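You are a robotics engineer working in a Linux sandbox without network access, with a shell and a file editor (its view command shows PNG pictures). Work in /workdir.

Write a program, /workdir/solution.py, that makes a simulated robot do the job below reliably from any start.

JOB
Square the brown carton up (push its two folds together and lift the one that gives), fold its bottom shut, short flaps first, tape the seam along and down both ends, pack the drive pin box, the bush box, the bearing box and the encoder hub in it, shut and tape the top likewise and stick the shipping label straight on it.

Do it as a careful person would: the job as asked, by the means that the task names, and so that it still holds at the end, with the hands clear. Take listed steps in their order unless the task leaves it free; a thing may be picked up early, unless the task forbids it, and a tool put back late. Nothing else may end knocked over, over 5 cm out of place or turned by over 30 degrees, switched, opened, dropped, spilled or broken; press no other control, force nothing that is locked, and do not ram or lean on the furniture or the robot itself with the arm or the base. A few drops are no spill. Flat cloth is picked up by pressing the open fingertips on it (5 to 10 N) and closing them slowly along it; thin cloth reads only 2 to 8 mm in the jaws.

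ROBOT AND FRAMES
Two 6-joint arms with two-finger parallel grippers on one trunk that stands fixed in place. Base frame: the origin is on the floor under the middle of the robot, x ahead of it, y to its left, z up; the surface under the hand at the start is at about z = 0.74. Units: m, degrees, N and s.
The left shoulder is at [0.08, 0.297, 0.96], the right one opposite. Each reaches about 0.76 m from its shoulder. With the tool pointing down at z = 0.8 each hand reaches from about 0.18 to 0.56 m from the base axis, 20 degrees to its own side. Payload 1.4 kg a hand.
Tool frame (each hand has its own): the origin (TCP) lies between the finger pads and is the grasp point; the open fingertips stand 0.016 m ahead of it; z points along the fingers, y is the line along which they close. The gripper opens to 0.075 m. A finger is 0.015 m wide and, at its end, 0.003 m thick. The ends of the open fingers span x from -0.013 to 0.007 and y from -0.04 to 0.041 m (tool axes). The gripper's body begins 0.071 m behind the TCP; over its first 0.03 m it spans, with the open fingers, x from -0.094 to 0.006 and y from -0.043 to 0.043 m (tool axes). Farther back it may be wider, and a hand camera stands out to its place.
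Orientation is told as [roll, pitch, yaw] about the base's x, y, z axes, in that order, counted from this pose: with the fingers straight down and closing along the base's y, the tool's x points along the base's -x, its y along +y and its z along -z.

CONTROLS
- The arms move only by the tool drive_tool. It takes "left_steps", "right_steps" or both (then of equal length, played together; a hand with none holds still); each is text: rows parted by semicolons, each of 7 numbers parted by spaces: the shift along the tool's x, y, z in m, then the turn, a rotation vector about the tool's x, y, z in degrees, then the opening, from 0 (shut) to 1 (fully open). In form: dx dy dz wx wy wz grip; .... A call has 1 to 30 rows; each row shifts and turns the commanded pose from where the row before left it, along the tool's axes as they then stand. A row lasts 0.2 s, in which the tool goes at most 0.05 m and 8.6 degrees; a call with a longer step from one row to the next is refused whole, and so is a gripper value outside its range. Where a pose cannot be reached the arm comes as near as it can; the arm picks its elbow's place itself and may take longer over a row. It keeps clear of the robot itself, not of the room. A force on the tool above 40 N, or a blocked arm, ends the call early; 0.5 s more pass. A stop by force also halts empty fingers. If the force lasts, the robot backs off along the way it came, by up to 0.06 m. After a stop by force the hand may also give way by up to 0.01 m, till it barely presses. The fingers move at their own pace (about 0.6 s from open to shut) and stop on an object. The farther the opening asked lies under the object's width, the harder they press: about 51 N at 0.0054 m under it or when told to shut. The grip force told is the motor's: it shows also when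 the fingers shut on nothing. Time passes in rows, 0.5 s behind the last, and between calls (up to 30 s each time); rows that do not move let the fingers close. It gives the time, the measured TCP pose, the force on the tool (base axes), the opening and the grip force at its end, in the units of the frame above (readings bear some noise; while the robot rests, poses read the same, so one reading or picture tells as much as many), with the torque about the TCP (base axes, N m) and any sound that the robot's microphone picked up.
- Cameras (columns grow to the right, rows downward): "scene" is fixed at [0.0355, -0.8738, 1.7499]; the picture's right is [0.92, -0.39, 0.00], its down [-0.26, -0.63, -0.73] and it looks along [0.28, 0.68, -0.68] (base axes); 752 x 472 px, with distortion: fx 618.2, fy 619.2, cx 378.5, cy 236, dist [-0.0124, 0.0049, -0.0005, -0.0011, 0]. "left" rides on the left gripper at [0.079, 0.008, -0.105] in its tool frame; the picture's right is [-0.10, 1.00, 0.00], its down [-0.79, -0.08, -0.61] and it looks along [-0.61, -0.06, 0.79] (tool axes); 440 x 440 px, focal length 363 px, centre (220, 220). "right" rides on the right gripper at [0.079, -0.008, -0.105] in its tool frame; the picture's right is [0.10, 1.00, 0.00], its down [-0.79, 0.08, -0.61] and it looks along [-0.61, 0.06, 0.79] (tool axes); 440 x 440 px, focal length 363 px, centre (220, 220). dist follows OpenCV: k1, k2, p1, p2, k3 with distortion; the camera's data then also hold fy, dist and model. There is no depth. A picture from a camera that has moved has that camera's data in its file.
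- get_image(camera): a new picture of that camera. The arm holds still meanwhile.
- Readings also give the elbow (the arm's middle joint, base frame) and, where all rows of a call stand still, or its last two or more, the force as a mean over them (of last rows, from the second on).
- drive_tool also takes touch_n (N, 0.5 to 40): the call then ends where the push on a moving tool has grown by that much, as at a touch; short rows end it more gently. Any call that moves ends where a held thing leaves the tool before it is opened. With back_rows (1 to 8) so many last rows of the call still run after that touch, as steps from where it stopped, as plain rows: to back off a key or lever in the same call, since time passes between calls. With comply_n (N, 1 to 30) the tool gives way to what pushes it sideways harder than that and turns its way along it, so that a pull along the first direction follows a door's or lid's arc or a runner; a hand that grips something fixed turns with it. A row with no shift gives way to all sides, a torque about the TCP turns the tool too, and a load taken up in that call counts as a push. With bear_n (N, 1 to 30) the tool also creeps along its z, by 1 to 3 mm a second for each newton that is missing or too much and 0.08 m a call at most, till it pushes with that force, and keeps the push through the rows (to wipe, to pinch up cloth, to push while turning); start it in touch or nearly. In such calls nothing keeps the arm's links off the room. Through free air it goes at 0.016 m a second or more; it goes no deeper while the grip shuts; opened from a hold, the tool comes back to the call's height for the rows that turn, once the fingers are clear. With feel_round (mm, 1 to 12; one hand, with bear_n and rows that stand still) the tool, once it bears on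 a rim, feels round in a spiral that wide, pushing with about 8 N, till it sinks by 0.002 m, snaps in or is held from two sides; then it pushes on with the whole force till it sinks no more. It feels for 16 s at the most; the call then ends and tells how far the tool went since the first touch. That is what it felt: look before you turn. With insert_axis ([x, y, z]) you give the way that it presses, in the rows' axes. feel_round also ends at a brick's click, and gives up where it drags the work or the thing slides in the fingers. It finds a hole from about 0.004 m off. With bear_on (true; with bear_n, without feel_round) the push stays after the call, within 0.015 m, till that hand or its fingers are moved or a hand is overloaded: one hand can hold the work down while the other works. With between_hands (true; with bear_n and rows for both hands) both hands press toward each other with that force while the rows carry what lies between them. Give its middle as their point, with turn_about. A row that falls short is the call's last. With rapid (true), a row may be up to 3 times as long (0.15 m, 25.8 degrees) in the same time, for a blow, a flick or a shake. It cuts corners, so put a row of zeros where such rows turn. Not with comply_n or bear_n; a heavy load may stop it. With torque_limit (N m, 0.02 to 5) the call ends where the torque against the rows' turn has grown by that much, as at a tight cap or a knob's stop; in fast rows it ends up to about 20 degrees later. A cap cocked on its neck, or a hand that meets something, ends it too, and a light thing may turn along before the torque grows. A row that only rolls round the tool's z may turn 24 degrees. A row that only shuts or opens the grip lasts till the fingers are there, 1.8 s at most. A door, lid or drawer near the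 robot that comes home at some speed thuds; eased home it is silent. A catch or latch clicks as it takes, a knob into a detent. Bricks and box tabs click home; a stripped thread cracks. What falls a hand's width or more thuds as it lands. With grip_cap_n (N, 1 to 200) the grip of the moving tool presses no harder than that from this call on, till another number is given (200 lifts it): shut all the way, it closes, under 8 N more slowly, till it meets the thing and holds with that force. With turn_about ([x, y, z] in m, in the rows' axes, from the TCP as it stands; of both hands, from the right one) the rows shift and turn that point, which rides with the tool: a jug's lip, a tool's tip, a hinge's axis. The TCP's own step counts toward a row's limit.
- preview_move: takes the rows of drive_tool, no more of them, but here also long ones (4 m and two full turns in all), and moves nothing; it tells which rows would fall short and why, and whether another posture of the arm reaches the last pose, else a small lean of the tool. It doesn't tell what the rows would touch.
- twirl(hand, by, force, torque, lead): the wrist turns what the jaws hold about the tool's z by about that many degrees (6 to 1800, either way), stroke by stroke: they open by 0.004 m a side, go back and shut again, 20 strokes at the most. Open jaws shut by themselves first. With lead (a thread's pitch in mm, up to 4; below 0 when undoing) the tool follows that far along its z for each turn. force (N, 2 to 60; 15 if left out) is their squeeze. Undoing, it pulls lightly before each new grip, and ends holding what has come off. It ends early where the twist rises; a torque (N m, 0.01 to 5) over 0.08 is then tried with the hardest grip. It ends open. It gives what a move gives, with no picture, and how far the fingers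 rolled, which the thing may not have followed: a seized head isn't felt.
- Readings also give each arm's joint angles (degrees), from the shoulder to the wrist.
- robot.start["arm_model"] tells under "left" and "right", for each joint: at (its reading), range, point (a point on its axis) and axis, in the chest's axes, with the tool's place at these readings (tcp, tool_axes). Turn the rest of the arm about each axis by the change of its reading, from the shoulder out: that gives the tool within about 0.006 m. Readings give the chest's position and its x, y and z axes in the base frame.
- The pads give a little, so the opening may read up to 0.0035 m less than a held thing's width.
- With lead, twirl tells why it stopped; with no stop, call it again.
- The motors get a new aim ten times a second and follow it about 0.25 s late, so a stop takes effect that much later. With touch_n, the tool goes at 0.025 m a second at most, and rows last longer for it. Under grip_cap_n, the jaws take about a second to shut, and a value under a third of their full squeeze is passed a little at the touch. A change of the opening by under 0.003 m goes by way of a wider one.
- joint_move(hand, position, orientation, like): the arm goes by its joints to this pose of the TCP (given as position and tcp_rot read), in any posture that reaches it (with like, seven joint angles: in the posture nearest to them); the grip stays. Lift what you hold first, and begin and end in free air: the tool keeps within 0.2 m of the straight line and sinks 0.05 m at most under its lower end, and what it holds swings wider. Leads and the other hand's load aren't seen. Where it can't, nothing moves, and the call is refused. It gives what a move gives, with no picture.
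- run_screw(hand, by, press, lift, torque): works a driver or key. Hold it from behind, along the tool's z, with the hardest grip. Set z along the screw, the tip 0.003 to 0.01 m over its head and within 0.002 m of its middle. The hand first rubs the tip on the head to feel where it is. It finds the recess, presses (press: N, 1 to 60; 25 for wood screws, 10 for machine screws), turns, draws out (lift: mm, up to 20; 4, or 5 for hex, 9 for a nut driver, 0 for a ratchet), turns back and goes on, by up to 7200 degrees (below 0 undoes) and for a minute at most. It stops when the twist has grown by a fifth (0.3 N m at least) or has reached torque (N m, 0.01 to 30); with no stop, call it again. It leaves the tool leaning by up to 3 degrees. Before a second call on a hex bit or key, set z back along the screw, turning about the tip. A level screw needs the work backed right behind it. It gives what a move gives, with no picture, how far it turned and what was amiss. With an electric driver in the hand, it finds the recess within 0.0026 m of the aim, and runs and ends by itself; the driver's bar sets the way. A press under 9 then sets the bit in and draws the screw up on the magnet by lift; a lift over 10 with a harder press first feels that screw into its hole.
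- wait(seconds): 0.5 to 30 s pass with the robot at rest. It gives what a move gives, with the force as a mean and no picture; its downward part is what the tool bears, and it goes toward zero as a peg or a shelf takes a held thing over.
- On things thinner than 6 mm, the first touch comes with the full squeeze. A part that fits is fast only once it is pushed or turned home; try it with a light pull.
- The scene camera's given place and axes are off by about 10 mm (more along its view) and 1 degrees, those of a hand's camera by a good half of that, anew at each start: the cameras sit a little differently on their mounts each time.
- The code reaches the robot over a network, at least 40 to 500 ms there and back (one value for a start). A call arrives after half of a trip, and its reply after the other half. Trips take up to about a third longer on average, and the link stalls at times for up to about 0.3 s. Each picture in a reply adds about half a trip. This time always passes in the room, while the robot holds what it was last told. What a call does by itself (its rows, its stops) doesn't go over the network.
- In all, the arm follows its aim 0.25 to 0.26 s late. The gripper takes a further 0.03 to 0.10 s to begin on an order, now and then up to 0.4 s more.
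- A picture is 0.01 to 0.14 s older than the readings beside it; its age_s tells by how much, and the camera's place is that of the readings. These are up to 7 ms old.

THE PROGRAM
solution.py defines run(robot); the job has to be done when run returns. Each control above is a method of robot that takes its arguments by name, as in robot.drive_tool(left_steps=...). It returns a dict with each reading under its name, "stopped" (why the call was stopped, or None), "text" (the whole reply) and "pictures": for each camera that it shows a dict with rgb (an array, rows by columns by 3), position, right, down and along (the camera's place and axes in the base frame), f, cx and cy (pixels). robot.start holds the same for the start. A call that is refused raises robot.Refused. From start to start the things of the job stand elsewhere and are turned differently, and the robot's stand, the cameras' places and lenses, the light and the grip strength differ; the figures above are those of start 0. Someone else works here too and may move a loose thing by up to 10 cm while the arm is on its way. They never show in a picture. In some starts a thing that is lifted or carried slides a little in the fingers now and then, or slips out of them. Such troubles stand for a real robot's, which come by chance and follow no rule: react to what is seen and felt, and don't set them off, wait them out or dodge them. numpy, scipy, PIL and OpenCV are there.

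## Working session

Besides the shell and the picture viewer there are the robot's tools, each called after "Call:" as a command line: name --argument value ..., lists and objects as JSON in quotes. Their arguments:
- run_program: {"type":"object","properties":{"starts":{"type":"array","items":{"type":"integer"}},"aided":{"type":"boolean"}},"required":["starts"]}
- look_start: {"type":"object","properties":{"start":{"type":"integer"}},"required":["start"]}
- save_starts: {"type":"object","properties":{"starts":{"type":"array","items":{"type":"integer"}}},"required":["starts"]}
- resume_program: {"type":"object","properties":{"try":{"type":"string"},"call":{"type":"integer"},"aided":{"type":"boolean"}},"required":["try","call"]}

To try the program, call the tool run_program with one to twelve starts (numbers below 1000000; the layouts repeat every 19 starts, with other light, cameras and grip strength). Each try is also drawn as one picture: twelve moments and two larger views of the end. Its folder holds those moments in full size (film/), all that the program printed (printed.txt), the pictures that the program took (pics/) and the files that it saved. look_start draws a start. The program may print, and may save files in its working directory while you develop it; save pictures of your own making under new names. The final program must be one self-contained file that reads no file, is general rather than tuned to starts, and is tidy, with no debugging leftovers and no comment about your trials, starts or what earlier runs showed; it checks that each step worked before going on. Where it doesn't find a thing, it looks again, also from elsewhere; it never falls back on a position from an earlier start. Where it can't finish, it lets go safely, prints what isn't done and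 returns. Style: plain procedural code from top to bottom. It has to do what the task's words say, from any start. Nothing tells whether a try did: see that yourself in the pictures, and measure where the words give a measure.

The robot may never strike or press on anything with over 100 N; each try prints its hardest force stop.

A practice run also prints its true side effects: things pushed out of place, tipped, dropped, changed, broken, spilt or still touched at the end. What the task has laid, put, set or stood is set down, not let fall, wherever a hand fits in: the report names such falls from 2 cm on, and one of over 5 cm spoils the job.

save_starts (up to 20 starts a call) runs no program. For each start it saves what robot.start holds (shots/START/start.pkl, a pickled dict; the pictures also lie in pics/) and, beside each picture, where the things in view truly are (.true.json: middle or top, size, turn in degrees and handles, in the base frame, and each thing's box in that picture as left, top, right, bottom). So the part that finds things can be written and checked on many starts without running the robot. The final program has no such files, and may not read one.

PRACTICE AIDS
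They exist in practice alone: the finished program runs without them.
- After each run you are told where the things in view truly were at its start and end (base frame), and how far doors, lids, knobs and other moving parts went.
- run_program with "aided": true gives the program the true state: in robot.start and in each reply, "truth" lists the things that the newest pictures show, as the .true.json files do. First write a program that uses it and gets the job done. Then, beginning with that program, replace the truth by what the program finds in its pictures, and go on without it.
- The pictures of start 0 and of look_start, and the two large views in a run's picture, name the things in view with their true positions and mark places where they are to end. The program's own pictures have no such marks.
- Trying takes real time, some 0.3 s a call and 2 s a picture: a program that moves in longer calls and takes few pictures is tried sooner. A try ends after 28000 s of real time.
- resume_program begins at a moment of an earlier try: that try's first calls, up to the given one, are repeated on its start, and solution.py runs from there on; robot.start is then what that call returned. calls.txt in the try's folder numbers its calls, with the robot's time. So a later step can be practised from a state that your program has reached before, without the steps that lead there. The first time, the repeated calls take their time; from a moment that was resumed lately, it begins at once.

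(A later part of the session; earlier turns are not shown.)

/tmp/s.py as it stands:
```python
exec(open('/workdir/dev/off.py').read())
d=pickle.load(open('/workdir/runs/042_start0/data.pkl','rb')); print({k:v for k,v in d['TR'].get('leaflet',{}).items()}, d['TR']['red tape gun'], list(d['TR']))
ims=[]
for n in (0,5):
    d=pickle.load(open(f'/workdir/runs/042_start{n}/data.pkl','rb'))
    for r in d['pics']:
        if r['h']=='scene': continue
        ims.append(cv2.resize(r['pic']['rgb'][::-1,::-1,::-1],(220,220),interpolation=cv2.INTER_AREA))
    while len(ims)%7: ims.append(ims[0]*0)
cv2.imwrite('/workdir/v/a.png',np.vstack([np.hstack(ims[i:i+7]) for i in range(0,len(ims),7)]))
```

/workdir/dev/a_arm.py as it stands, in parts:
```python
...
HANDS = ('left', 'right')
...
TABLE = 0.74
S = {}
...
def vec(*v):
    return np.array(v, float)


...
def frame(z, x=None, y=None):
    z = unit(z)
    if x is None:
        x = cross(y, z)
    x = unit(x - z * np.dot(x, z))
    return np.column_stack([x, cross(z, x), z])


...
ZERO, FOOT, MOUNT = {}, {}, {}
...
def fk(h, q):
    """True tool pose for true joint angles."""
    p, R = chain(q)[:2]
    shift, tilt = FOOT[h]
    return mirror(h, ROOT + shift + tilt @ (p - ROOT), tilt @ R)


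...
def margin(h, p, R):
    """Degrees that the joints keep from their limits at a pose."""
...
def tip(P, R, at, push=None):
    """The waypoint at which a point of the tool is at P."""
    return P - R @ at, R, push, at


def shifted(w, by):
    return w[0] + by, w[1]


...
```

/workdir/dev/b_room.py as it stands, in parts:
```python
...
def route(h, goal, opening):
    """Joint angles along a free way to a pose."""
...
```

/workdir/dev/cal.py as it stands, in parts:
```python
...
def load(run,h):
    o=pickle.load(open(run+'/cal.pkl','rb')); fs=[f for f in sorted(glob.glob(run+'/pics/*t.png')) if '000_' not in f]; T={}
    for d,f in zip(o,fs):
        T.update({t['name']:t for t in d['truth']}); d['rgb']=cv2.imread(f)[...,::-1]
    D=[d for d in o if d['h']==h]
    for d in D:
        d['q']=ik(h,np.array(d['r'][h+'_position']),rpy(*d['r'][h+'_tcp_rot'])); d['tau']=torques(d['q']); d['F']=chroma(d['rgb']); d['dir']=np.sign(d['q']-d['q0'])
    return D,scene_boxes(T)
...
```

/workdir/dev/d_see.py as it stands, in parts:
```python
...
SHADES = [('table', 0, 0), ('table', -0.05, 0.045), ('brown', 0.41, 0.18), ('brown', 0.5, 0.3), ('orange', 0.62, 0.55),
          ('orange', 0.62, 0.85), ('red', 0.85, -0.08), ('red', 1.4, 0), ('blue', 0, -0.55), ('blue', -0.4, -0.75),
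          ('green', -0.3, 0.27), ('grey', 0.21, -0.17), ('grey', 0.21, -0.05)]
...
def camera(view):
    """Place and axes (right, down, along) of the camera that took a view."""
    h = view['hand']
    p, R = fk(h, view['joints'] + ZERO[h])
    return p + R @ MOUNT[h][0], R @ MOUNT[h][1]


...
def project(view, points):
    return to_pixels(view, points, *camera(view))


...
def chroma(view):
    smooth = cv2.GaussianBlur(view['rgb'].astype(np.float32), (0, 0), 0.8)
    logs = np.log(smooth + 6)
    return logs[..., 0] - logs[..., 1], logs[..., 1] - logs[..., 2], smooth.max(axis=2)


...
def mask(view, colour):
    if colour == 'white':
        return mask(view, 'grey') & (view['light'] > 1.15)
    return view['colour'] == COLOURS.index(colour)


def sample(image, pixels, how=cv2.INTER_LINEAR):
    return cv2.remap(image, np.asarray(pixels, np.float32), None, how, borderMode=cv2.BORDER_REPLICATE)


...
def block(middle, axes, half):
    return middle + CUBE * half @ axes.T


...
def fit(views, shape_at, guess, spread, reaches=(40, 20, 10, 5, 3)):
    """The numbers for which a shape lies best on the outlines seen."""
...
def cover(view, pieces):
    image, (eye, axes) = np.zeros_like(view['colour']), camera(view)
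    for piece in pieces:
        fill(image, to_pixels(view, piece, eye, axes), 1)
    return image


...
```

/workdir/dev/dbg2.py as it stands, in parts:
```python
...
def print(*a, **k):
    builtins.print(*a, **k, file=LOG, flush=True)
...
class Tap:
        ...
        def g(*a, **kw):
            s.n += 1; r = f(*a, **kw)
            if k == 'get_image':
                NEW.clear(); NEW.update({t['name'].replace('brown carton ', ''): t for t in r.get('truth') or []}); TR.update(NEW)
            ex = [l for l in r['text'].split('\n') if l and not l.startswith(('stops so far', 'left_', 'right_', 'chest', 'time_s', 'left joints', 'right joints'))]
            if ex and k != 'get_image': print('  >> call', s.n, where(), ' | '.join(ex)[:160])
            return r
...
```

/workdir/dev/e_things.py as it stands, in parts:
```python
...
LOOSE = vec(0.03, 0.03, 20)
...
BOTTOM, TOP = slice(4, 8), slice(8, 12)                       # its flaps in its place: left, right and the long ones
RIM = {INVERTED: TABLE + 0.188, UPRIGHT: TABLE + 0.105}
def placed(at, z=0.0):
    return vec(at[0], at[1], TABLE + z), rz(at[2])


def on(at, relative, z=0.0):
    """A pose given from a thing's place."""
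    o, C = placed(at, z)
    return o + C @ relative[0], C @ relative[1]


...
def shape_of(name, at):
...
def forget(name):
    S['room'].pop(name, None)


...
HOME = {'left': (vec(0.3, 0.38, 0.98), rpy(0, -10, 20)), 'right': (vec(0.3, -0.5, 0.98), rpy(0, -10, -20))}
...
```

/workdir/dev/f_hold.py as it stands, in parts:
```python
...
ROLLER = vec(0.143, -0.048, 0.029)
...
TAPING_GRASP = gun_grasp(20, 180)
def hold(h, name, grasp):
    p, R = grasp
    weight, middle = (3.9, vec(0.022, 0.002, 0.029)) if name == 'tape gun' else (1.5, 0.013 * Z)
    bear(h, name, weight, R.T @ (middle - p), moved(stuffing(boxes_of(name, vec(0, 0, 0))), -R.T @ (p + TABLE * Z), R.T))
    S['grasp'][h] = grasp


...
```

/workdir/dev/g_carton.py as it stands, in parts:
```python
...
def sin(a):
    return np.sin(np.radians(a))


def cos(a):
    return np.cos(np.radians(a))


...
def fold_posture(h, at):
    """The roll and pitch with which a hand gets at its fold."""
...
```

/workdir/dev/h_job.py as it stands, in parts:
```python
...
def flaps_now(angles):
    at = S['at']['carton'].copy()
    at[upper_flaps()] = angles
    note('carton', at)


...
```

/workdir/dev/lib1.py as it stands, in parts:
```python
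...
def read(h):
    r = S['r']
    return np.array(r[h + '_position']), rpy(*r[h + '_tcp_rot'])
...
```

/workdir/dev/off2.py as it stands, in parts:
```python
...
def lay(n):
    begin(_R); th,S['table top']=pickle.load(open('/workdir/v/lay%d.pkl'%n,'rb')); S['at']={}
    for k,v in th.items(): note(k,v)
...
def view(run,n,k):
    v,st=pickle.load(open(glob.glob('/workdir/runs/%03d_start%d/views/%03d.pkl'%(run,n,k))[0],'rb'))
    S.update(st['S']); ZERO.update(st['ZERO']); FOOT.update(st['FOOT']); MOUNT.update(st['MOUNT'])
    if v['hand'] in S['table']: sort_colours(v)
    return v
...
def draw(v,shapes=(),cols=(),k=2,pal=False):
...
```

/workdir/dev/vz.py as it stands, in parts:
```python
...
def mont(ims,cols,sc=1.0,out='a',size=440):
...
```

View /workdir/v/b.png

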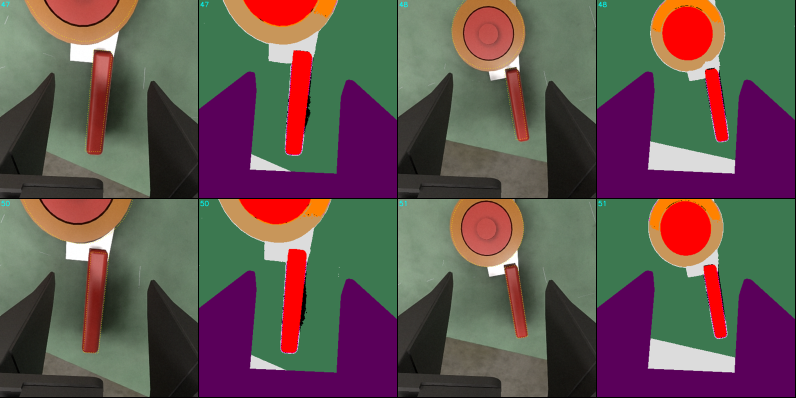

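```bash
cd /workdir; grep -n 'see carton\|still\|== \|gap' runs/047_start9/log.txt | sed -n '/fold_short_flaps/,$p' | grep -v '== clear' | cut -c1-175 | sed 's/^[0-9]*: */ /; s/ cpu[0-9]*//' | head -52
```

```text
 == fold_short_flaps t330 call 193
 still [37, 38] 0.001 err (-1,1,-0)
 see carton [39, 40] ok [ 0.43  -0.121 34.682] moved (-3,40,3) err (-3,2,1) 247/7 0.010 [88, 100, 0, -1, 0, -2, 1, -1, 1] wall 88 bot 109,1,-1,0 top 0,0,-1,1
 see carton [41, 42] ok [ 0.431 -0.12  34.677] moved (1,0,-0) err (-2,2,1) 219/13 0.010 [88, 100, 3, -1, 0, -3, 0, -2, 0] wall 88 bot 109,1,-1,0 top 0,0,-1,1
 still [43, 44] 0.004 err (-2,2,1)
 see carton [45, 46] ok [ 0.436 -0.157 30.65 ] moved (1,3,1) err (-1,2,-0) 289/23 0.009 [88, 100, 1, -2, 0, -4, 1, -1, 1] wall 88 bot 98,1,-1,0 top 0,0,-0,1
 still [47, 48] 0.001 err (-1,2,-0)
 see carton [49, 50] ok [ 0.445 -0.153 32.556] moved (9,4,2) err (-0,2,1) 236/23 0.011 [88, 100, 100, -2, 3, -1, 1, -1, 2] wall 89 bot 99,96,-1,-1 top 0,0,1,1
 == shut_and_tape t527 call 307
 still [51, 52] 0.008 err (-0,2,1)
 see carton [53, 54] ok [ 0.445 -0.158 33.944] moved (-0,-5,1) err (-3,-2,-0) 150/7 0.007 [90, 100, 100, 90, 90, -1, -1, 4, 2] wall 89 bot 104,97,91,90 top 0,0,2,-0
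 == fetch_gun t580 call 340
 gap 0.0218
 see carton [58, 59] ok [ 0.448 -0.155 34.669] moved (3,2,1) err (-5,3,-0) 231/12 0.016 [90, 100, 100, 90, 90, 1, -1, 2, 3] wall 89 bot 100,97,91,90 top 0,0,1,1
 == move_carton aside 270 t690 call 411
 still [60, 61] 0.009 err (-5,3,-0)
 see carton [62, 63] ok [ 0.38  -0.278 12.318] moved (-0,2,0) err (-0,1,0) 400/3 0.002 [90, 100, 100, 90, 90, -2, -2, 2, 3] wall 89 bot 99,94,91,90 top 0,0,1,1
 == move_carton aside 360 t738 call 433
 still [64, 65] 0.021 err (-0,1,0)
 see carton [66, 67] ok [ 0.378 -0.277 11.2  ] moved (-2,3,-1) err (0,2,0) 264/9 0.005 [89, 100, 100, 90, 90, 5, 0, 0, 2] wall 89 bot 97,94,91,90 top 0,0,1,1
 == pack drive pin box t785 call 455
 gap 0.0416
 gap 0.0416
 == pack bush box t861 call 502
 gap 0.0480
 gap 0.0482
 == pack bearing box t941 call 550
 gap 0.0514
 gap 0.0514
 == pack encoder hub t1017 call 598
 gap 0.0253
 gap 0.0253
 == move_carton work 360 t1094 call 646
 still [92, 93] 0.009 err (0,2,0)
 see carton [94, 95] ok [ 0.437 -0.164 29.121] moved (2,-4,-1) err (-1,1,0) 267/12 0.016 [88, 100, 100, 90, 90, 2, 0, -1, 2] wall 89 bot 90,91,90,90 top 0,0,0,1
 == fold_short_flaps t1134 call 667
 still [96, 97] 0.002 err (-1,1,0)
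 see carton [98, 99] ok [ 0.438 -0.164 27.946] moved (1,0,-1) err (-1,0,-0) 213/7 0.021 [88, 100, 100, 90, 90, 100, 100, 0, 1] wall 89 bot 90,91,90,90 top 96,89,0,1
 == shut_and_tape t1197 call 707
 still [100, 101] 0.014 err (-1,0,-0)
 see carton [102, 103] ok [ 0.44  -0.164 28.455] moved (2,0,1) err (-1,-0,0) 163/18 0.021 [88, 100, 100, 90, 90, 100, 100, 90, 90] wall 89 bot 90,91,90,90 top 96,101,88,
 == fetch_gun t1239 call 739
 gap 0.0218
 see carton [107, 108] ok [ 0.439 -0.163 28.525] moved (-1,1,0) err (-1,1,1) 219/3 0.012 [88, 100, 100, 90, 90, 100, 100, 90, 90] wall 89 bot 90,91,90,90 top 96,90,89,90
 == stick_label t1346 call 809
 see carton [111, 112] NO [ 0.439 -0.163 28.525] moved (0,0,0) err (-0,1,-0) 187/1 0.189 [88, 100, 100, 90, 90, 100, 100, 90, 90] wall 89 bot 90,91,90,90 top 96,90,89,90
 see carton [111, 112, 113] NO [ 0.439 -0.163 28.525] moved (0,0,0) err (-0,1,-0) 308/7 0.197 [88, 100, 100, 90, 90, 100, 100, 90, 90] wall 89 bot 90,91,90,90 top 96,90,
 see carton [111, 112, 113, 114] NO [ 0.439 -0.163 28.525] moved (0,0,0) err (-0,1,-0) 410/7 0.198 [88, 100, 100, 90, 90, 100, 100, 90, 90] wall 89 bot 90,91,90,90 top 9
 see carton [111, 112, 113, 114, 115] NO [ 0.439 -0.163 28.525] moved (0,0,0) err (-0,1,-0) 502/9 0.197 [88, 100, 100, 90, 90, 100, 100, 90, 90] wall 89 bot 90,91,90,90 
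 see carton [111, 112, 113, 114, 115, 116] NO [ 0.439 -0.163 28.525] moved (0,0,0) err (-0,1,-0) 942/69 0.206 [88, 100, 100, 90, 90, 100, 100, 90, 90] wall 89 bot 90,91,
 see carton [132, 133] NO [ 0.439 -0.163 28.525] moved (0,0,0) err (-0,1,-0) 186/5 0.195 [88, 100, 100, 90, 90, 100, 100, 90, 90] wall 89 bot 90,91,90,90 top 96,90,89,90
 see carton [132, 133, 134] NO [ 0.439 -0.163 28.525] moved (0,0,0) err (-0,1,-0) 307/7 0.205 [88, 100, 100, 90, 90, 100, 100, 90, 90] wall 89 bot 90,91,90,90 top 96,90,
```

```bash
cd /workdir; ./V 47 9 - 4 0.4 0 58 59 62 63 66 67 94 95 107 108 111 112; sed -n '/== fold_short_flaps t330/,/does not stay/p' runs/047_start9/log.txt | cut -c1-130 | sed 's/^ */ /' | grep fold_short: 
```

```text
 fold_short:1413 c202 [434, -162, 32] wall 85 bot 0,0,1,0 top 0,0,0,1 F [-1, 2, 0] [4, 0, 0]
 fold_short:1415 c204 [420, -144, 30] wall 86 bot 144,0,-1,0 top 0,0,0,1 F [2, -3, 1] [-3, 2, 0]
 fold_short:1418 c212 [444, -153, 34] wall 84 bot 158,0,-1,0 top 0,0,0,1 F [0, 0, -1] [0, 0, -1]
 fold_short:1419 c214 [442, -130, 39] wall 82 bot 163,5,-1,0 top 0,0,-1,1 F [-2, 4, -2] [3, -2, 2]
 fold_short:1422 c225 [431, -115, 35] wall 87 bot 126,1,-1,0 top 0,0,-1,1 F [0, 0, -2] [-4, 0, 0]
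 fold_short:1423 c227 [433, -122, 34] wall 88 bot 109,1,-1,0 top 0,0,-1,1 F [1, -1, 1] [-4, 2, -1]
```

View /workdir/v/a.png

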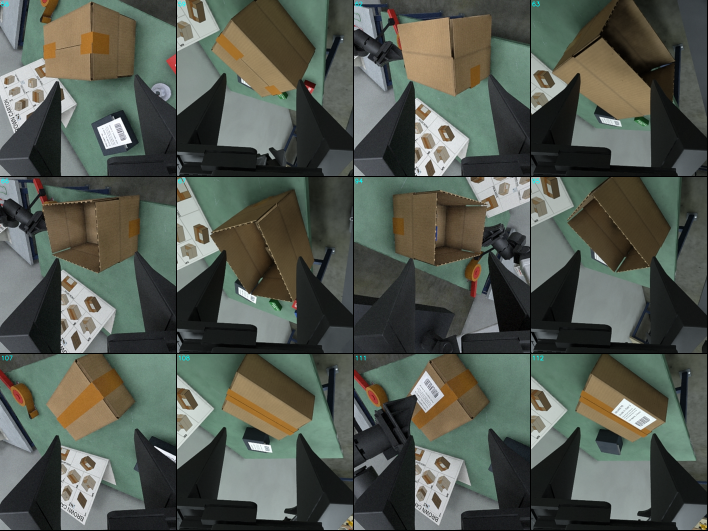

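```bash
cd /workdir; OMP_NUM_THREADS=1 timeout 100 python3 - <<'Q'
exec(open('/workdir/dev/off2.py').read())
ims=[]
for n,k in ((9,58),(9,59),(16,44),(16,45),(9,107),(9,108)):
    v=view(47,n,k); ims.append(draw(v,[])[0:560,100:760])
mont(ims,3,0.62)
Q
./G 47 9 'fetch_gun t580' 60 130 | grep 'run_tape\|heard' | head -32 | cut -c1-100
```

```text
 run_tape:1489 c357 [448, -156, 34] wall 89 bot 104,97,91,90 F [0, 0, 17] [2, -1, -4]
 run_tape:1490 c359 [448, -156, 34] wall 89 bot 104,97,91,90 F [0, 0, 16] [6, -8, -3]
 >> call 360 run_tape:1491 heard: rip, rip
 run_tape:1491 c361 [448, -156, 34] wall 89 bot 104,97,91,90 F [2, 1, 16] [0, -3, -5]
 run_tape:1492 c363 [448, -156, 34] wall 89 bot 104,97,91,90 F [2, -1, 16] [0, -1, 1]
 >> call 364 run_tape:1493 heard: rip, rip
 run_tape:1493 c365 [448, -156, 34] wall 89 bot 104,97,91,90 F [0, -1, 15] [2, -2, 5]
 run_tape:1494 c367 [448, -156, 34] wall 89 bot 104,97,91,90 F [0, -1, -2] [1, 0, 4]
 run_tape:1495 c369 [448, -156, 34] wall 89 bot 104,97,91,90 F [0, 0, 2] [2, -1, 4]
 run_tape:1496 c371 [448, -156, 34] wall 89 bot 104,97,91,90 F [-3, 6, 18] [1, -1, 4]
 >> call 372 run_tape:1497 heard: snap
 run_tape:1497 c373 [448, -156, 34] wall 89 bot 103,97,91,90 F [-1, 5, 17] [-1, -4, 1]
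 >> call 374 run_tape:1498 heard: rip
 run_tape:1498 c375 [448, -156, 34] wall 89 bot 102,97,91,90 F [-1, 6, 17] [-1, -3, -5]
 run_tape:1500 c377 [448, -156, 34] wall 89 bot 102,97,91,90 F [-2, 5, 16] [0, -4, -5]
 run_tape:1503 c379 [448, -156, 34] wall 89 bot 101,97,91,90 F [0, 4, 16] [0, -1, -3]
 run_tape:1504 c381 [448, -156, 34] wall 89 bot 101,97,91,90 F [-2, 4, 16] [0, 2, -4]
 >> call 382 run_tape:1506 heard: rip, rip
 run_tape:1506 c383 [452, -158, 35] wall 89 bot 100,97,91,90 F [-1, 2, 15] [-3, 4, -2]
 run_tape:1507 c385 [452, -158, 35] wall 89 bot 100,97,91,90 F [-2, 3, 15] [0, 1, -6]
 >> call 386 run_tape:1508 heard: snap
 run_tape:1508 c387 [452, -158, 35] wall 89 bot 100,97,91,90 F [-2, 2, 16] [0, -1, -6]
 run_tape:1509 c389 [452, -158, 35] wall 89 bot 100,97,91,90 F [0, -1, -1] [1, 0, -6]
 run_tape:1511 c392 [452, -158, 35] wall 89 bot 100,97,91,90 F [2, 1, 1] [-3, 1, -7]
```

View /workdir/v/a.png

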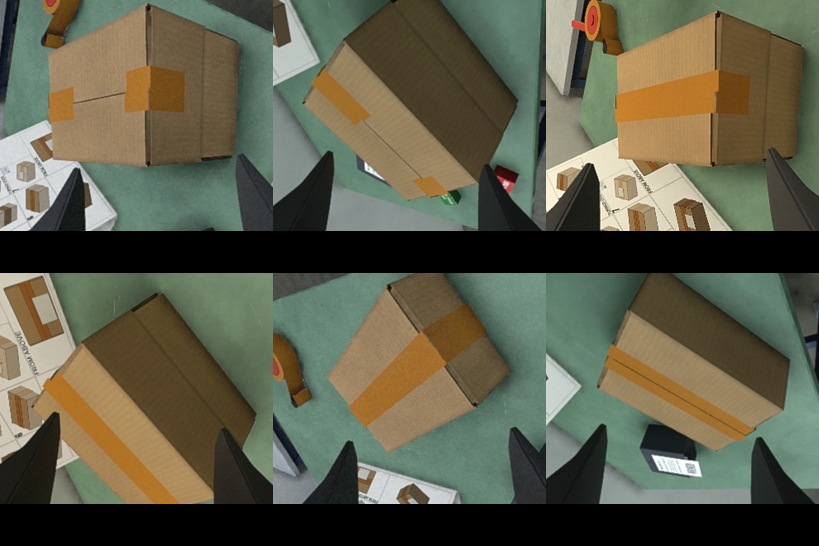

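```bash
cd /workdir; ./G 47 9 'fetch_gun t1239' 60 130 | grep 'run_tape\|heard' | head -22 | cut -c1-100 | sed 's/wall.*F/F/' | tr '\n' ';'; echo; ls runs/047_start9/pics | grep scene.png | awk -F_ '$1>=360 && $1<=380' | tr '\n' ' '; grep -c . runs/047_start9/calls.txt; sed -n '370,374p' runs/047_start9/calls.txt;  cat runs/047_start9/pics/000_right.json | head -c 600
```

```text
 run_tape:1489 c756 [440, -164, 28] F [2, 1, 14] [4, -1, -4]; >> call 757 run_tape:1490 heard: rip; run_tape:1490 c758 [440, -163, 28] F [2, 1, 18] [5, -8, -4]; >> call 759 run_tape:1491 heard: snap, rip, rip; run_tape:1491 c760 [440, -163, 28] F [3, 1, 15] [1, -2, -4]; run_tape:1492 c762 [440, -163, 28] F [3, 0, 14] [3, -1, 1]; >> call 763 run_tape:1493 heard: rip, rip; run_tape:1493 c764 [440, -163, 28] F [2, 0, 16] [4, 0, 2]; run_tape:1494 c766 [440, -163, 28] F [0, 0, -2] [3, 0, 1]; run_tape:1495 c768 [440, -163, 28] F [-3, 2, -1] [2, 1, 2]; run_tape:1496 c770 [440, -163, 28] F [-2, 6, 19] [2, 1, 2]; >> call 771 run_tape:1497 heard: rip, rip, rip, rip; run_tape:1497 c772 [440, -163, 28] F [-2, 4, 17] [0, -3, 2]; run_tape:1498 c774 [440, -164, 28] F [-1, 5, 17] [0, -3, -5]; run_tape:1500 c776 [440, -164, 28] F [0, 4, 17] [-1, -4, -4]; run_tape:1503 c778 [440, -164, 28] F [-2, 5, 16] [0, 0, -3]; run_tape:1504 c780 [440, -164, 28] F [-1, 5, 16] [0, 3, -3]; >> call 781 run_tape:1506 heard: rip, rip; run_tape:1506 c782 [440, -164, 28] F [0, 4, 16] [-3, 4, -1]; run_tape:1507 c784 [440, -164, 28] F [-1, 5, 17] [2, 3, -5]; >> call 785 run_tape:1508 heard: snap; run_tape:1508 c786 [440, -164, 28] F [-1, 5, 16] [0, 0, -7];
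360_scene.png 362_scene.png 364_scene.png 366_scene.png 368_scene.png 1113
370 629.9 s drive_tool
371 630.0 s get_image
372 636.2 s drive_tool
373 636.2 s get_image
374 637.6 s drive_tool
{"position": [0.2125, -0.1729, 1.1061], "right": [-0.105, 0.9945, 0.0085], "down": [0.7854, 0.0776, 0.6142], "along": [0.61, 0.0711, -0.7892], "f": 363.0, "cx": 220.0, "cy": 220.0, "age_s": 0.034}
```

```bash
cd /workdir; for s in 9 16 6 17 10; do echo "-- $s"; ./G 47 $s square_up 22 120 | grep 'square:\|lag\|span' | head -16 | sed 's/ c[0-9]* / /; s/ bot [-0-9,]* / /; s/square://; s/lag right/R/; s/lag left/L/' | tr -s ' ' | tr '\n' ';' | cut -c1-800; echo; done; OMP_NUM_THREADS=1 timeout 100 python3 - <<'Q'
exec(open('/workdir/dev/off2.py').read())
for n in range(19):
    lay(n); f=S['at']['flat carton']; print(n,[fold_posture(h,f).tolist() for h in HANDS],end='; ')
Q
```

```text
-- 9
 1334 [484, -268, 18] wall 2 F [0, 1, 1] [-1, -1, 1]; 1335 [485, -256, 16] wall 2 F [-7, 14, 7] [3, -7, 0]; span 0.408; 1337 [399, -224, -7] wall 2 F [1, 6, 2] [-2, -6, 1]; span 0.405; L [ 5. -8.4 3.5]; R [ 4.2 -3.8 -2.3]; R [ 2.8 -4.2 -0.7]; R [ 0.3 -2.3 -3.4]; R [-0.5 -1.4 -0.7]; R [-2.6 -0. 0.2]; 1346 [400, -220, -7] wall 4 F [1, 21, 0] [-1, -22, 0]; 1347 [400, -218, -7] wall 14 F [1, 21, 2] [-2, -23, 2]; 1348 [404, -202, -7] wall 40 F [4, 8, 3] [2, -7, 1]; span 0.382; span 0.382;

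-- 16
 1334 [375, -200, 0] wall 2 F [0, 0, 0] [-1, 0, 0]; 1335 [376, -202, 0] wall 2 F [-2, 12, 5] [1, -12, 1]; span 0.405; 1337 [370, -209, 3] wall 2 F [5, 12, 11] [-2, -4, 1]; span 0.406; L [18.3 4.1 1.1]; R [-0.5 6.7 4.4]; R [ 3.7 -3.1 -1.3]; R [ 4. -4.5 -4.3]; R [-2.2 -2.2 0.3]; R [-3.4 -1.4 1.7]; 1346 [364, -208, 4] wall 4 F [-5, 24, 1] [0, -21, 1]; 1347 [364, -206, 4] wall 14 F [-4, 23, 0] [2, -24, 3]; 1348 [364, -190, 5] wall 38 F [2, 6, -1] [3, -7, 2]; span 0.384; span 0.384;

-- 6
 1334 [404, -332, 14] wall 2 F [0, 0, 2] [0, 1, 2]; 1335 [404, -328, 13] wall 2 F [-5, 14, 6] [5, -12, -1]; span 0.411; 1337 [334, -274, -6] wall 2 F [5, 4, 2] [-1, -8, 1]; span 0.407; L [ 8. -10.4 2.8]; R [ 3.6 -7.4 -3.4]; R [ 2.3 -3.9 -1. ]; R [ 0.7 -1.4 -2.3]; R [-0.4 -0.3 0.9]; R [-1.9 1.1 1.1]; 1346 [333, -274, -6] wall 3 F [-2, 25, 2] [-3, -22, 0]; 1347 [333, -272, -6] wall 13 F [-2, 25, 2] [-2, -24, 2]; 1348 [336, -258, -5] wall 38 F [7, 6, 3] [1, -8, 2]; span 0.386; span 0.386;

-- 17
 1334 [418, -187, 4] wall 2 F [0, 0, 1] [0, 0, 0]; 1335 [418, -190, 4] wall 2 F [3, 8, 6] [4, -11, 4]; span 0.405; 1337 [377, -204, -5] wall 2 F [6, 11, 10] [0, -4, 1]; span 0.404; L [6.5 6.4 1.4]; R [ 0.6 12.7 8.2]; R [ 0.5 -2.7 0.2]; R [-0.3 -1.6 -3.1]; R [-0.3 -1.8 -0.3]; R [-2.2 -1.2 1.3]; 1346 [376, -201, -6] wall 4 F [0, 22, 1] [-1, -21, 0]; 1347 [376, -199, -5] wall 14 F [-1, 23, 0] [-1, -21, 3]; 1348 [381, -183, -5] wall 39 F [5, 7, 3] [0, -6, 1]; span 0.382; span 0.382;

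-- 10
 1334 [401, -208, -9] wall 2 F [0, 0, 1] [0, 1, 1]; 1335 [405, -194, -10] wall 2 F [-12, 19, 23] [-2, -4, -1]; span 0.408; 1337 [343, -192, 2] wall 2 F [0, 10, 4] [3, -11, 6]; span 0.407; L [15.8 -1.8 1.2]; R [7.2 0.5 2.8]; R [ 1.5 -2.2 0.7]; R [-0.4 -1.4 -2.5]; R [-2. -1.9 0.3]; R [-2.5 -1.3 0.3]; 1346 [338, -190, 3] wall 3 F [-4, 24, 1] [3, -24, 0]; 1347 [338, -188, 3] wall 13 F [-4, 24, 0] [3, -23, 2]; 1348 [338, -172, 3] wall 38 F [1, 8, 1] [1, -6, 0]; span 0.387; span 0.387;

0 [[20.0, 0.0], [20.0, 0.0]]; 1 [[20.0, -15.0], [20.0, 0.0]]; 2 [[2.0, 0.0], [20.0, 0.0]]; 3 [[2.0, 0.0], [20.0, 0.0]]; 4 [[10.0, 0.0], [20.0, 0.0]]; 5 [[2.0, 0.0], [20.0, 0.0]]; 6 [[20.0, 0.0], [2.0, 0.0]]; 7 [[2.0, 0.0], [30.0, 0.0]]; 8 [[20.0, 0.0], [20.0, 0.0]]; 9 [[20.0, 0.0], [2.0, -15.0]]; 10 [[2.0, -45.0], [20.0, 0.0]]; 11 [[2.0, 0.0], [20.0, 0.0]]; 12 [[20.0, 0.0], [20.0, 0.0]]; 13 [[20.0, 0.0], [20.0, 0.0]]; 14 [[20.0, 0.0], [20.0, 0.0]]; 15 [[10.0, 0.0], [2.0, 0.0]]; 16 [[2.0, 0.0], [20.0, 0.0]]; 17 [[2.0, 0.0], [20.0, 0.0]]; 18 [[10.0, -15.0], [20.0, 0.0]]; 
```

```bash
cd /workdir; ls runs/047_start16/film/; ls runs/047_start16/pics | grep png | awk -F_ '$1>=296 && $1<=330' | tr '\n' ' '; cat runs/047_start16/printed.txt | head -5; sed -n '305,316p' runs/047_start16/calls.txt | tr '\n' ';'; grep -n 'see tape gun' runs/047_start16/log.txt | tail -8 | cut -c1-130; grep -l "held thing left" runs/*/log.txt | while read f; do echo $f; grep -h "held thing left" $f | cut -c1-110 | head -3; done 2>/dev/null | tail -42
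```

```text
00_0s.png
01_355s.png
02_423s.png
03_504s.png
04_526s.png
05_593s.png
06_698s.png
07_750s.png
08_759s.png
09_850s.png
10_856s.png
11_905s.png
298_scene.png 300_scene.png 302_scene.png 304_scene.png 306_scene.png 308_scene.png 310_scene.png 312_scene.png 314_scene.png 316_scene.png 318_scene.png 320_scene.png 322_scene.png 324_scene.png 326_scene.png 328_scene.png 330_scene.png 305 539.1 s drive_tool;306 539.9 s joint_move;307 541.2 s drive_tool;308 542.5 s drive_tool;309 543.8 s drive_tool;310 548.1 s drive_tool;311 551.3 s drive_tool;312 552.4 s wait;313 552.6 s get_image;314 555.9 s drive_tool;315 557.1 s wait;316 557.3 s get_image;14:   see tape gun [22] ok [ 0.391 -0.512  5.1  ] moved (1,1,1) err (-3,1,0) 58/10 
15:   see tape gun [23] ok [ 0.35  -0.648 34.697] moved (-0,2,-0) err (-3,-1,-0) 57/10 
86:   see tape gun [42] ok [ 0.351 -0.647 34.95 ] moved (1,1,0) err (-2,0,-0) 25/0 
132:   see tape gun [50] NO [ 0.351 -0.647 34.95 ] moved (0,0,0) err (-164,150,23) 0/157 
133:   see tape gun [51] NO [ 0.351 -0.647 34.95 ] moved (0,0,0) err (-164,150,23) 0/174 
134:   see tape gun [51, 52] ok [  0.522  -0.791 118.393] moved (171,-144,83) err (7,6,16) 46/30 
runs/015_start16/log.txt
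  >> ['heard: thud', 'stopped in row 14 (left hand): the held thing left the tool; the commanded pose is now t
runs/015_start35/log.txt
  >> ['stopped in row 1 (left hand): the held thing left the tool; the commanded pose is now the measured one'
runs/027_start16/log.txt
  >> call 74 stopped in row 1 (right hand): the held thing left the tool; the commanded pose is now the measur
runs/041_start16/log.txt
CUT stopped in row 2 (right hand): the held thing left the tool; the commanded pose is now the measured one []
runs/046_start17/log.txt
  >> call 168 pinch:1399 stopped in row 3 (left hand): the held thing left the tool; the commanded pose is now
fold short flaps: stopped in row 3 (left hand): the held thing left the tool; the commanded pose is now the me
  >> call 171 withdraw:1652 stopped in row 3 (left hand): the held thing left the tool; the commanded pose is 
runs/047_start10/log.txt
  >> call 176 pinch:1409 stopped in row 1 (left hand): the held thing left the tool; the commanded pose is now
runs/047_start16/log.txt
  >> call 189 pinch:1409 stopped in row 3 (left hand): the held thing left the tool; the commanded pose is now
  >> call 202 pinch:1409 stopped in row 2 (right hand): the held thing left the tool; the commanded pose is no
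  >> call 305 put_down:1214 stopped in row 26 (right hand): the held thing left the tool; the commanded pose i
runs/047_start17/log.txt
  >> call 178 pinch:1409 stopped in row 2 (right hand): the held thing left the tool; the commanded pose is no
runs/047_start9/log.txt
  >> call 217 pinch:1409 stopped in row 1 (left hand): the held thing left the tool; the commanded pose is now
  >> call 290 pinch:1409 stopped in row 2 (right hand): the held thing left the tool; the commanded pose is no
```

```bash
cd /workdir; CROP=100,30,700,470 RUN=runs/047_start16 python3 - <<'P'
import cv2,numpy as np,glob
fs=['/workdir/runs/047_start16/film/04_526s.png','/workdir/runs/047_start16/film/05_593s.png']
ims=[cv2.resize(cv2.imread(f),(500,314)) for f in fs]
cv2.imwrite('/workdir/v/b.png',np.hstack(ims))
P
./V 47 16 'tape gun' 3 0.38 0 50 51 52; python3 -c "
import cv2,numpy as np
a=cv2.imread('v/a.png');b=cv2.imread('v/b.png');cv2.imwrite('v/a.png',np.vstack([b,cv2.resize(a,(1000,333))]))"
```

```text
(no output)
```

View /workdir/v/a.png

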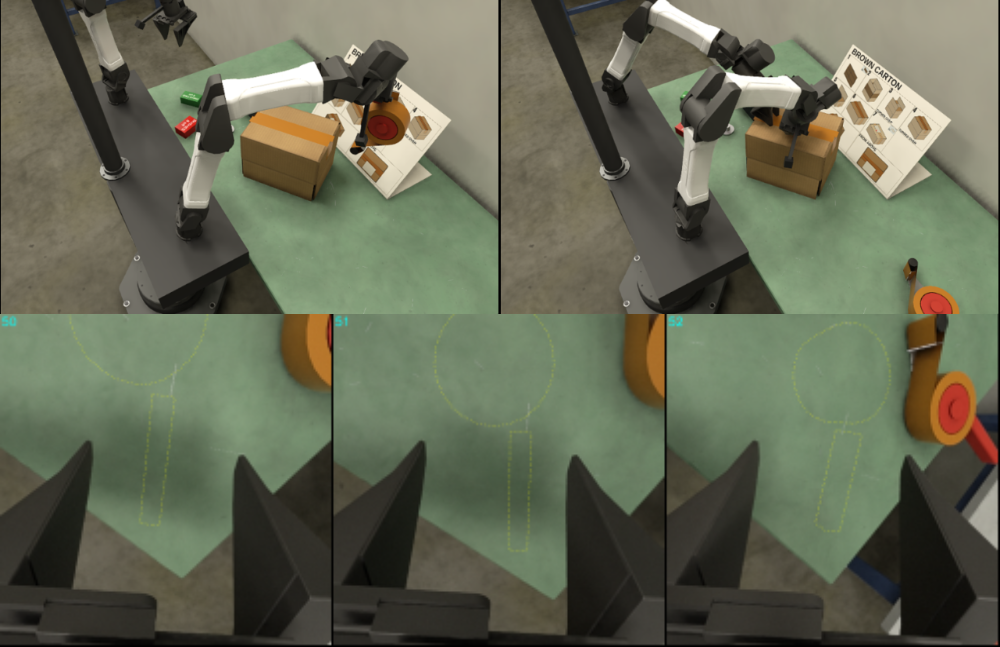

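```bash
cd /workdir; OMP_NUM_THREADS=1 timeout 100 python3 - <<'Q'
exec(open('/workdir/dev/off2.py').read())
ks=[k for k in range(68,112) if any(w in view(47,9,k)['at'] for w in ('let_go','lay_label'))]
print([(k,view(47,9,k)['at']) for k in ks])
ims=[draw(view(47,9,k)) for k in ks]+[draw(view(47,9,k),pal=True) for k in ks]
mont(ims,len(ks),0.25)
for n in (3,12):
    lay(n); print(n,{k:v.round(3).tolist() for k,v in S['at'].items()})
Q
```

```text
[(73, 'let_go:1971'), (79, 'let_go:1971'), (85, 'let_go:1971'), (91, 'let_go:1971'), (110, 'lay_label:1966')]
3 {'drive pin box': [0.607, 0.274, 180.0], 'bush box': [0.414, 0.202, 102.0], 'bearing box': [0.325, 0.144, -97.0], 'encoder hub': [0.513, 0.11, 0.0], 'flat carton': [0.475, -0.065, 0.0], 'tape gun': [0.494, -0.463, 5.0], 'label': [0.59, 0.18, 0.0], 'leaflet': [0.845, -0.178, 0.444]}
12 {'drive pin box': [0.279, 0.271, -41.0], 'bush box': [0.277, 0.168, -98.0], 'bearing box': [0.198, 0.064, -15.0], 'encoder hub': [0.314, 0.071, -139.0], 'flat carton': [0.286, -0.189, 1.0], 'tape gun': [0.343, -0.575, 24.0], 'label': [0.461, 0.068, -1.0], 'leaflet': [0.671, -0.336, -3.427]}
```

View /workdir/v/a.png

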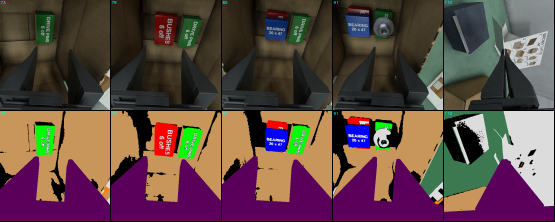

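```bash
cd /workdir; OMP_NUM_THREADS=1 timeout 200 python3 - <<'Q'
exec(open('/workdir/dev/off2.py').read())
for k in (85,91):
    v=view(47,9,k); a,b,l=chroma(v); a0,b0,_=S['table']['right']
    near=np.argmin([(a-a0-sa)**2+(b-b0-sb)**2 for _,sa,sb in SHADES],axis=0)>=11
    ins=(cover(v,[block(*placed(S['at']['carton'],0.03),(0.08,0.115,0.03))])>0)&~mask(v,'hand')
    op=lambda m: int(cv2.morphologyEx(m.astype(np.uint8),cv2.MORPH_OPEN,np.ones((5,5))).sum())
    print(k,op(mask(v,'grey')&ins),op(near&ins&(v['light']>0.25)),[op(mask(v,c)&ins) for c in('red','green','blue')], np.percentile(v['light'][near&ins],[10,50,90]))
lay(16); d=pickle.load(open('/workdir/runs/047_start16/ck_05.pkl','rb')); S.update(d['S']); ZERO.update(d['ZERO']); FOOT.update(d['FOOT']); MOUNT.update(d['MOUNT'])
flaps_now((100,100,90,90)); at=S['at']['carton']; forget('tape gun'); hold('right','tape gun',TAPING_GRASP)
for rim in RIM.values():
    o,C=placed(at,rim-TABLE); n,dd=C[:,0],C[:,1]; g=TAPING_GRASP; nose=g[1].T@(ROLLER-g[0])
    def gun(s,z,slope):
        G=frame(-n,x=-cos(slope)*dd-sin(slope)*Z); return tip(o+s*dd+z*Z,G@g[1],nose)
    print([(s,[int(margin('right',*gun(s,0.014,sl)[:2])) for sl in (80,70,60,50)]) for s in (-0.04,0.02,0.06,0.09,0.11)])
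o,C=placed(at,RIM[180]-TABLE); S['goal']['right']=gun(-0.2,0.04,86)[:2]
S['reply']=dict(S['reply']); S['reply']['left_position']=HOME['left'][0]
for q in route('right',shifted(on(S['park'],g),0.06*Z),0)[::3]:
    p,R=fk('right',q); G=R@g[1].T; c=p-G@g[0]+G@vec(0.022,0,0.029); print(c-TABLE*Z, 'nose',G[:,0].round(1),'up',G[:,2].round(1))
Q
```

```text
85 323 358 [2335, 5605, 6589] [0.199 1.246 1.447]
91 3995 5895 [1896, 1938, 6891] [0.388 0.696 1.35 ]
[(-0.04, [68, 63, 58, 52]), (0.02, [65, 62, 59, 55]), (0.06, [65, 63, 60, 49]), (0.09, [65, 65, 55, 44]), (0.11, [66, 63, 52, 42])]
[(-0.04, [49, 44, 39, 35]), (0.02, [46, 43, 41, 38]), (0.06, [45, 44, 43, 42]), (0.09, [45, 46, 46, 44]), (0.11, [46, 47, 48, 41])]
[ 0.557 -0.399  0.343] nose [-0.  0. -1.] up [-0.9 -0.4  0. ]
[ 0.546 -0.449  0.319] nose [-0.1  0.2 -1. ] up [-1.  -0.2  0.1]
[ 0.536 -0.496  0.301] nose [-0.1  0.5 -0.9] up [-1.   0.1  0.1]
[ 0.527 -0.545  0.287] nose [ 0.   0.6 -0.8] up [-0.9  0.3  0.2]
[ 0.517 -0.601  0.275] nose [ 0.3  0.7 -0.6] up [-0.8  0.5  0.3]
[ 0.502 -0.664  0.265] nose [ 0.5  0.7 -0.5] up [-0.6  0.7  0.4]
[ 0.5   -0.662  0.337] nose [ 0.4  0.6 -0.7] up [-0.7  0.7  0.2]
[ 0.492 -0.657  0.415] nose [ 0.4  0.4 -0.9] up [-0.8  0.6 -0.1]
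[ 0.474 -0.646  0.501] nose [ 0.3  0.1 -0.9] up [-0.8  0.5 -0.3]
[ 0.445 -0.626  0.592] nose [ 0.4 -0.2 -0.9] up [-0.8  0.3 -0.4]
[ 0.455 -0.655  0.462] nose [ 0.3  0.2 -0.9] up [-0.8  0.6 -0.1]
[ 0.445 -0.664  0.349] nose [ 0.3  0.5 -0.8] up [-0.7  0.7  0.2]
[ 0.426 -0.661  0.257] nose [ 0.4  0.8 -0.5] up [-0.5  0.6  0.6]
[ 0.403 -0.653  0.179] nose [ 0.5  0.8 -0.2] up [-0.3  0.4  0.9]
[ 0.377 -0.642  0.111] nose [ 0.8  0.7 -0. ] up [-0.1  0.1  1. ]
```

```bash
cd /workdir; cat > dev/k8.py <<'Q'
exec(open('/workdir/dev/off2.py').read())
rows=[]
for n,ks in ((9,(58,59)),(16,(44,45)),(9,(107,108)),(9,(111,112))):
    view(47,n,ks[1]+2 if n==9 and ks[0]<110 else ks[1]); at=S['at']['carton'].copy()
    vs=[view(47,n,k) for k in ks]; tipped=180 if ks[0]<100 else 360; S['tipped']=tipped
    at[BOTTOM if tipped==180 else TOP]=(100,100,90,90); S['at']['carton']=at
    at=fit(vs,lambda a:shape_of('carton',a),at[:3],LOOSE,(15,8,4,3))
    o,C=placed(at,RIM[tipped]+0.004-TABLE)
    t,u=np.meshgrid(np.arange(-0.2,0.2,0.001),np.arange(-0.06,0.06,0.001))
    P=o+np.dstack([u,np.clip(t,-0.124,0.124),-np.maximum(np.abs(t)-0.124,0)])@C.T
    row=[]
    for v in vs:
        px=project(v,P); a,b,l=chroma(v); im=sample(v['rgb'].astype(np.uint8),px); bb=sample(b,px)-S['table'][v['hand']][1]; aa=sample(a,px)-S['table'][v['hand']][0]
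        row+=[im]; print(n,v['n'],'eye',((camera(v)[0]-o)@C).round(2),'b mid/side',[(round(float(np.median(bb[50:70,j:j+10])),2),round(float(np.median(np.r_[bb[15:25,j:j+10],bb[95:105,j:j+10]])),2)) for j in (40,100,200,300,345)], 'centre', [int(np.argmax(np.convolve(bb[:,j:j+10].mean(1),np.ones(46),'same')))-60 for j in (90,140,200,260,305)])
    rows.append(np.hstack(row))
cv2.imwrite('/workdir/v/a.png',np.vstack(rows)[...,::-1])
Q
OMP_NUM_THREADS=1 timeout 200 python3 dev/k8.py
```

```text
9 58 eye [0.06 0.37 0.24] b mid/side [(0.68, 0.16), (0.66, 0.15), (0.15, 0.17), (0.72, 0.16), (0.9, 0.21)] centre [3, 2, 33, 36, 1]
9 59 eye [-0.37 -0.07  0.24] b mid/side [(0.14, 0.43), (0.71, 0.16), (0.16, 0.16), (0.63, 0.15), (0.16, 0.37)] centre [-2, -3, 29, 35, -6]
16 44 eye [0.04 0.37 0.26] b mid/side [(0.76, 0.16), (0.75, 0.17), (0.76, 0.17), (0.73, 0.16), (0.76, 0.25)] centre [12, 9, 6, 3, 1]
16 45 eye [-0.33 -0.08  0.23] b mid/side [(0.15, 0.43), (0.79, 0.16), (0.74, 0.16), (0.67, 0.15), (0.22, 0.34)] centre [4, 2, -2, -5, -8]
9 107 eye [0.02 0.37 0.28] b mid/side [(0.72, 0.16), (0.73, 0.16), (0.74, 0.16), (0.69, 0.16), (0.68, 0.22)] centre [3, 2, 2, 1, 1]
9 108 eye [-0.35 -0.11  0.28] b mid/side [(0.13, 0.13), (0.72, 0.16), (0.67, 0.16), (0.67, 0.16), (0.41, 0.28)] centre [-3, -4, -5, -6, -6]
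9 111 eye [0.02 0.37 0.28] b mid/side [(0.66, 0.15), (0.66, 0.0), (0.57, 0.02), (0.74, 0.18), (0.68, 0.23)] centre [2, 2, 21, 20, 0]
9 112 eye [-0.35 -0.11  0.28] b mid/side [(0.18, 0.24), (0.73, 0.16), (0.65, 0.01), (0.65, 0.15), (0.33, 0.32)] centre [-3, -3, 16, 16, -5]
```

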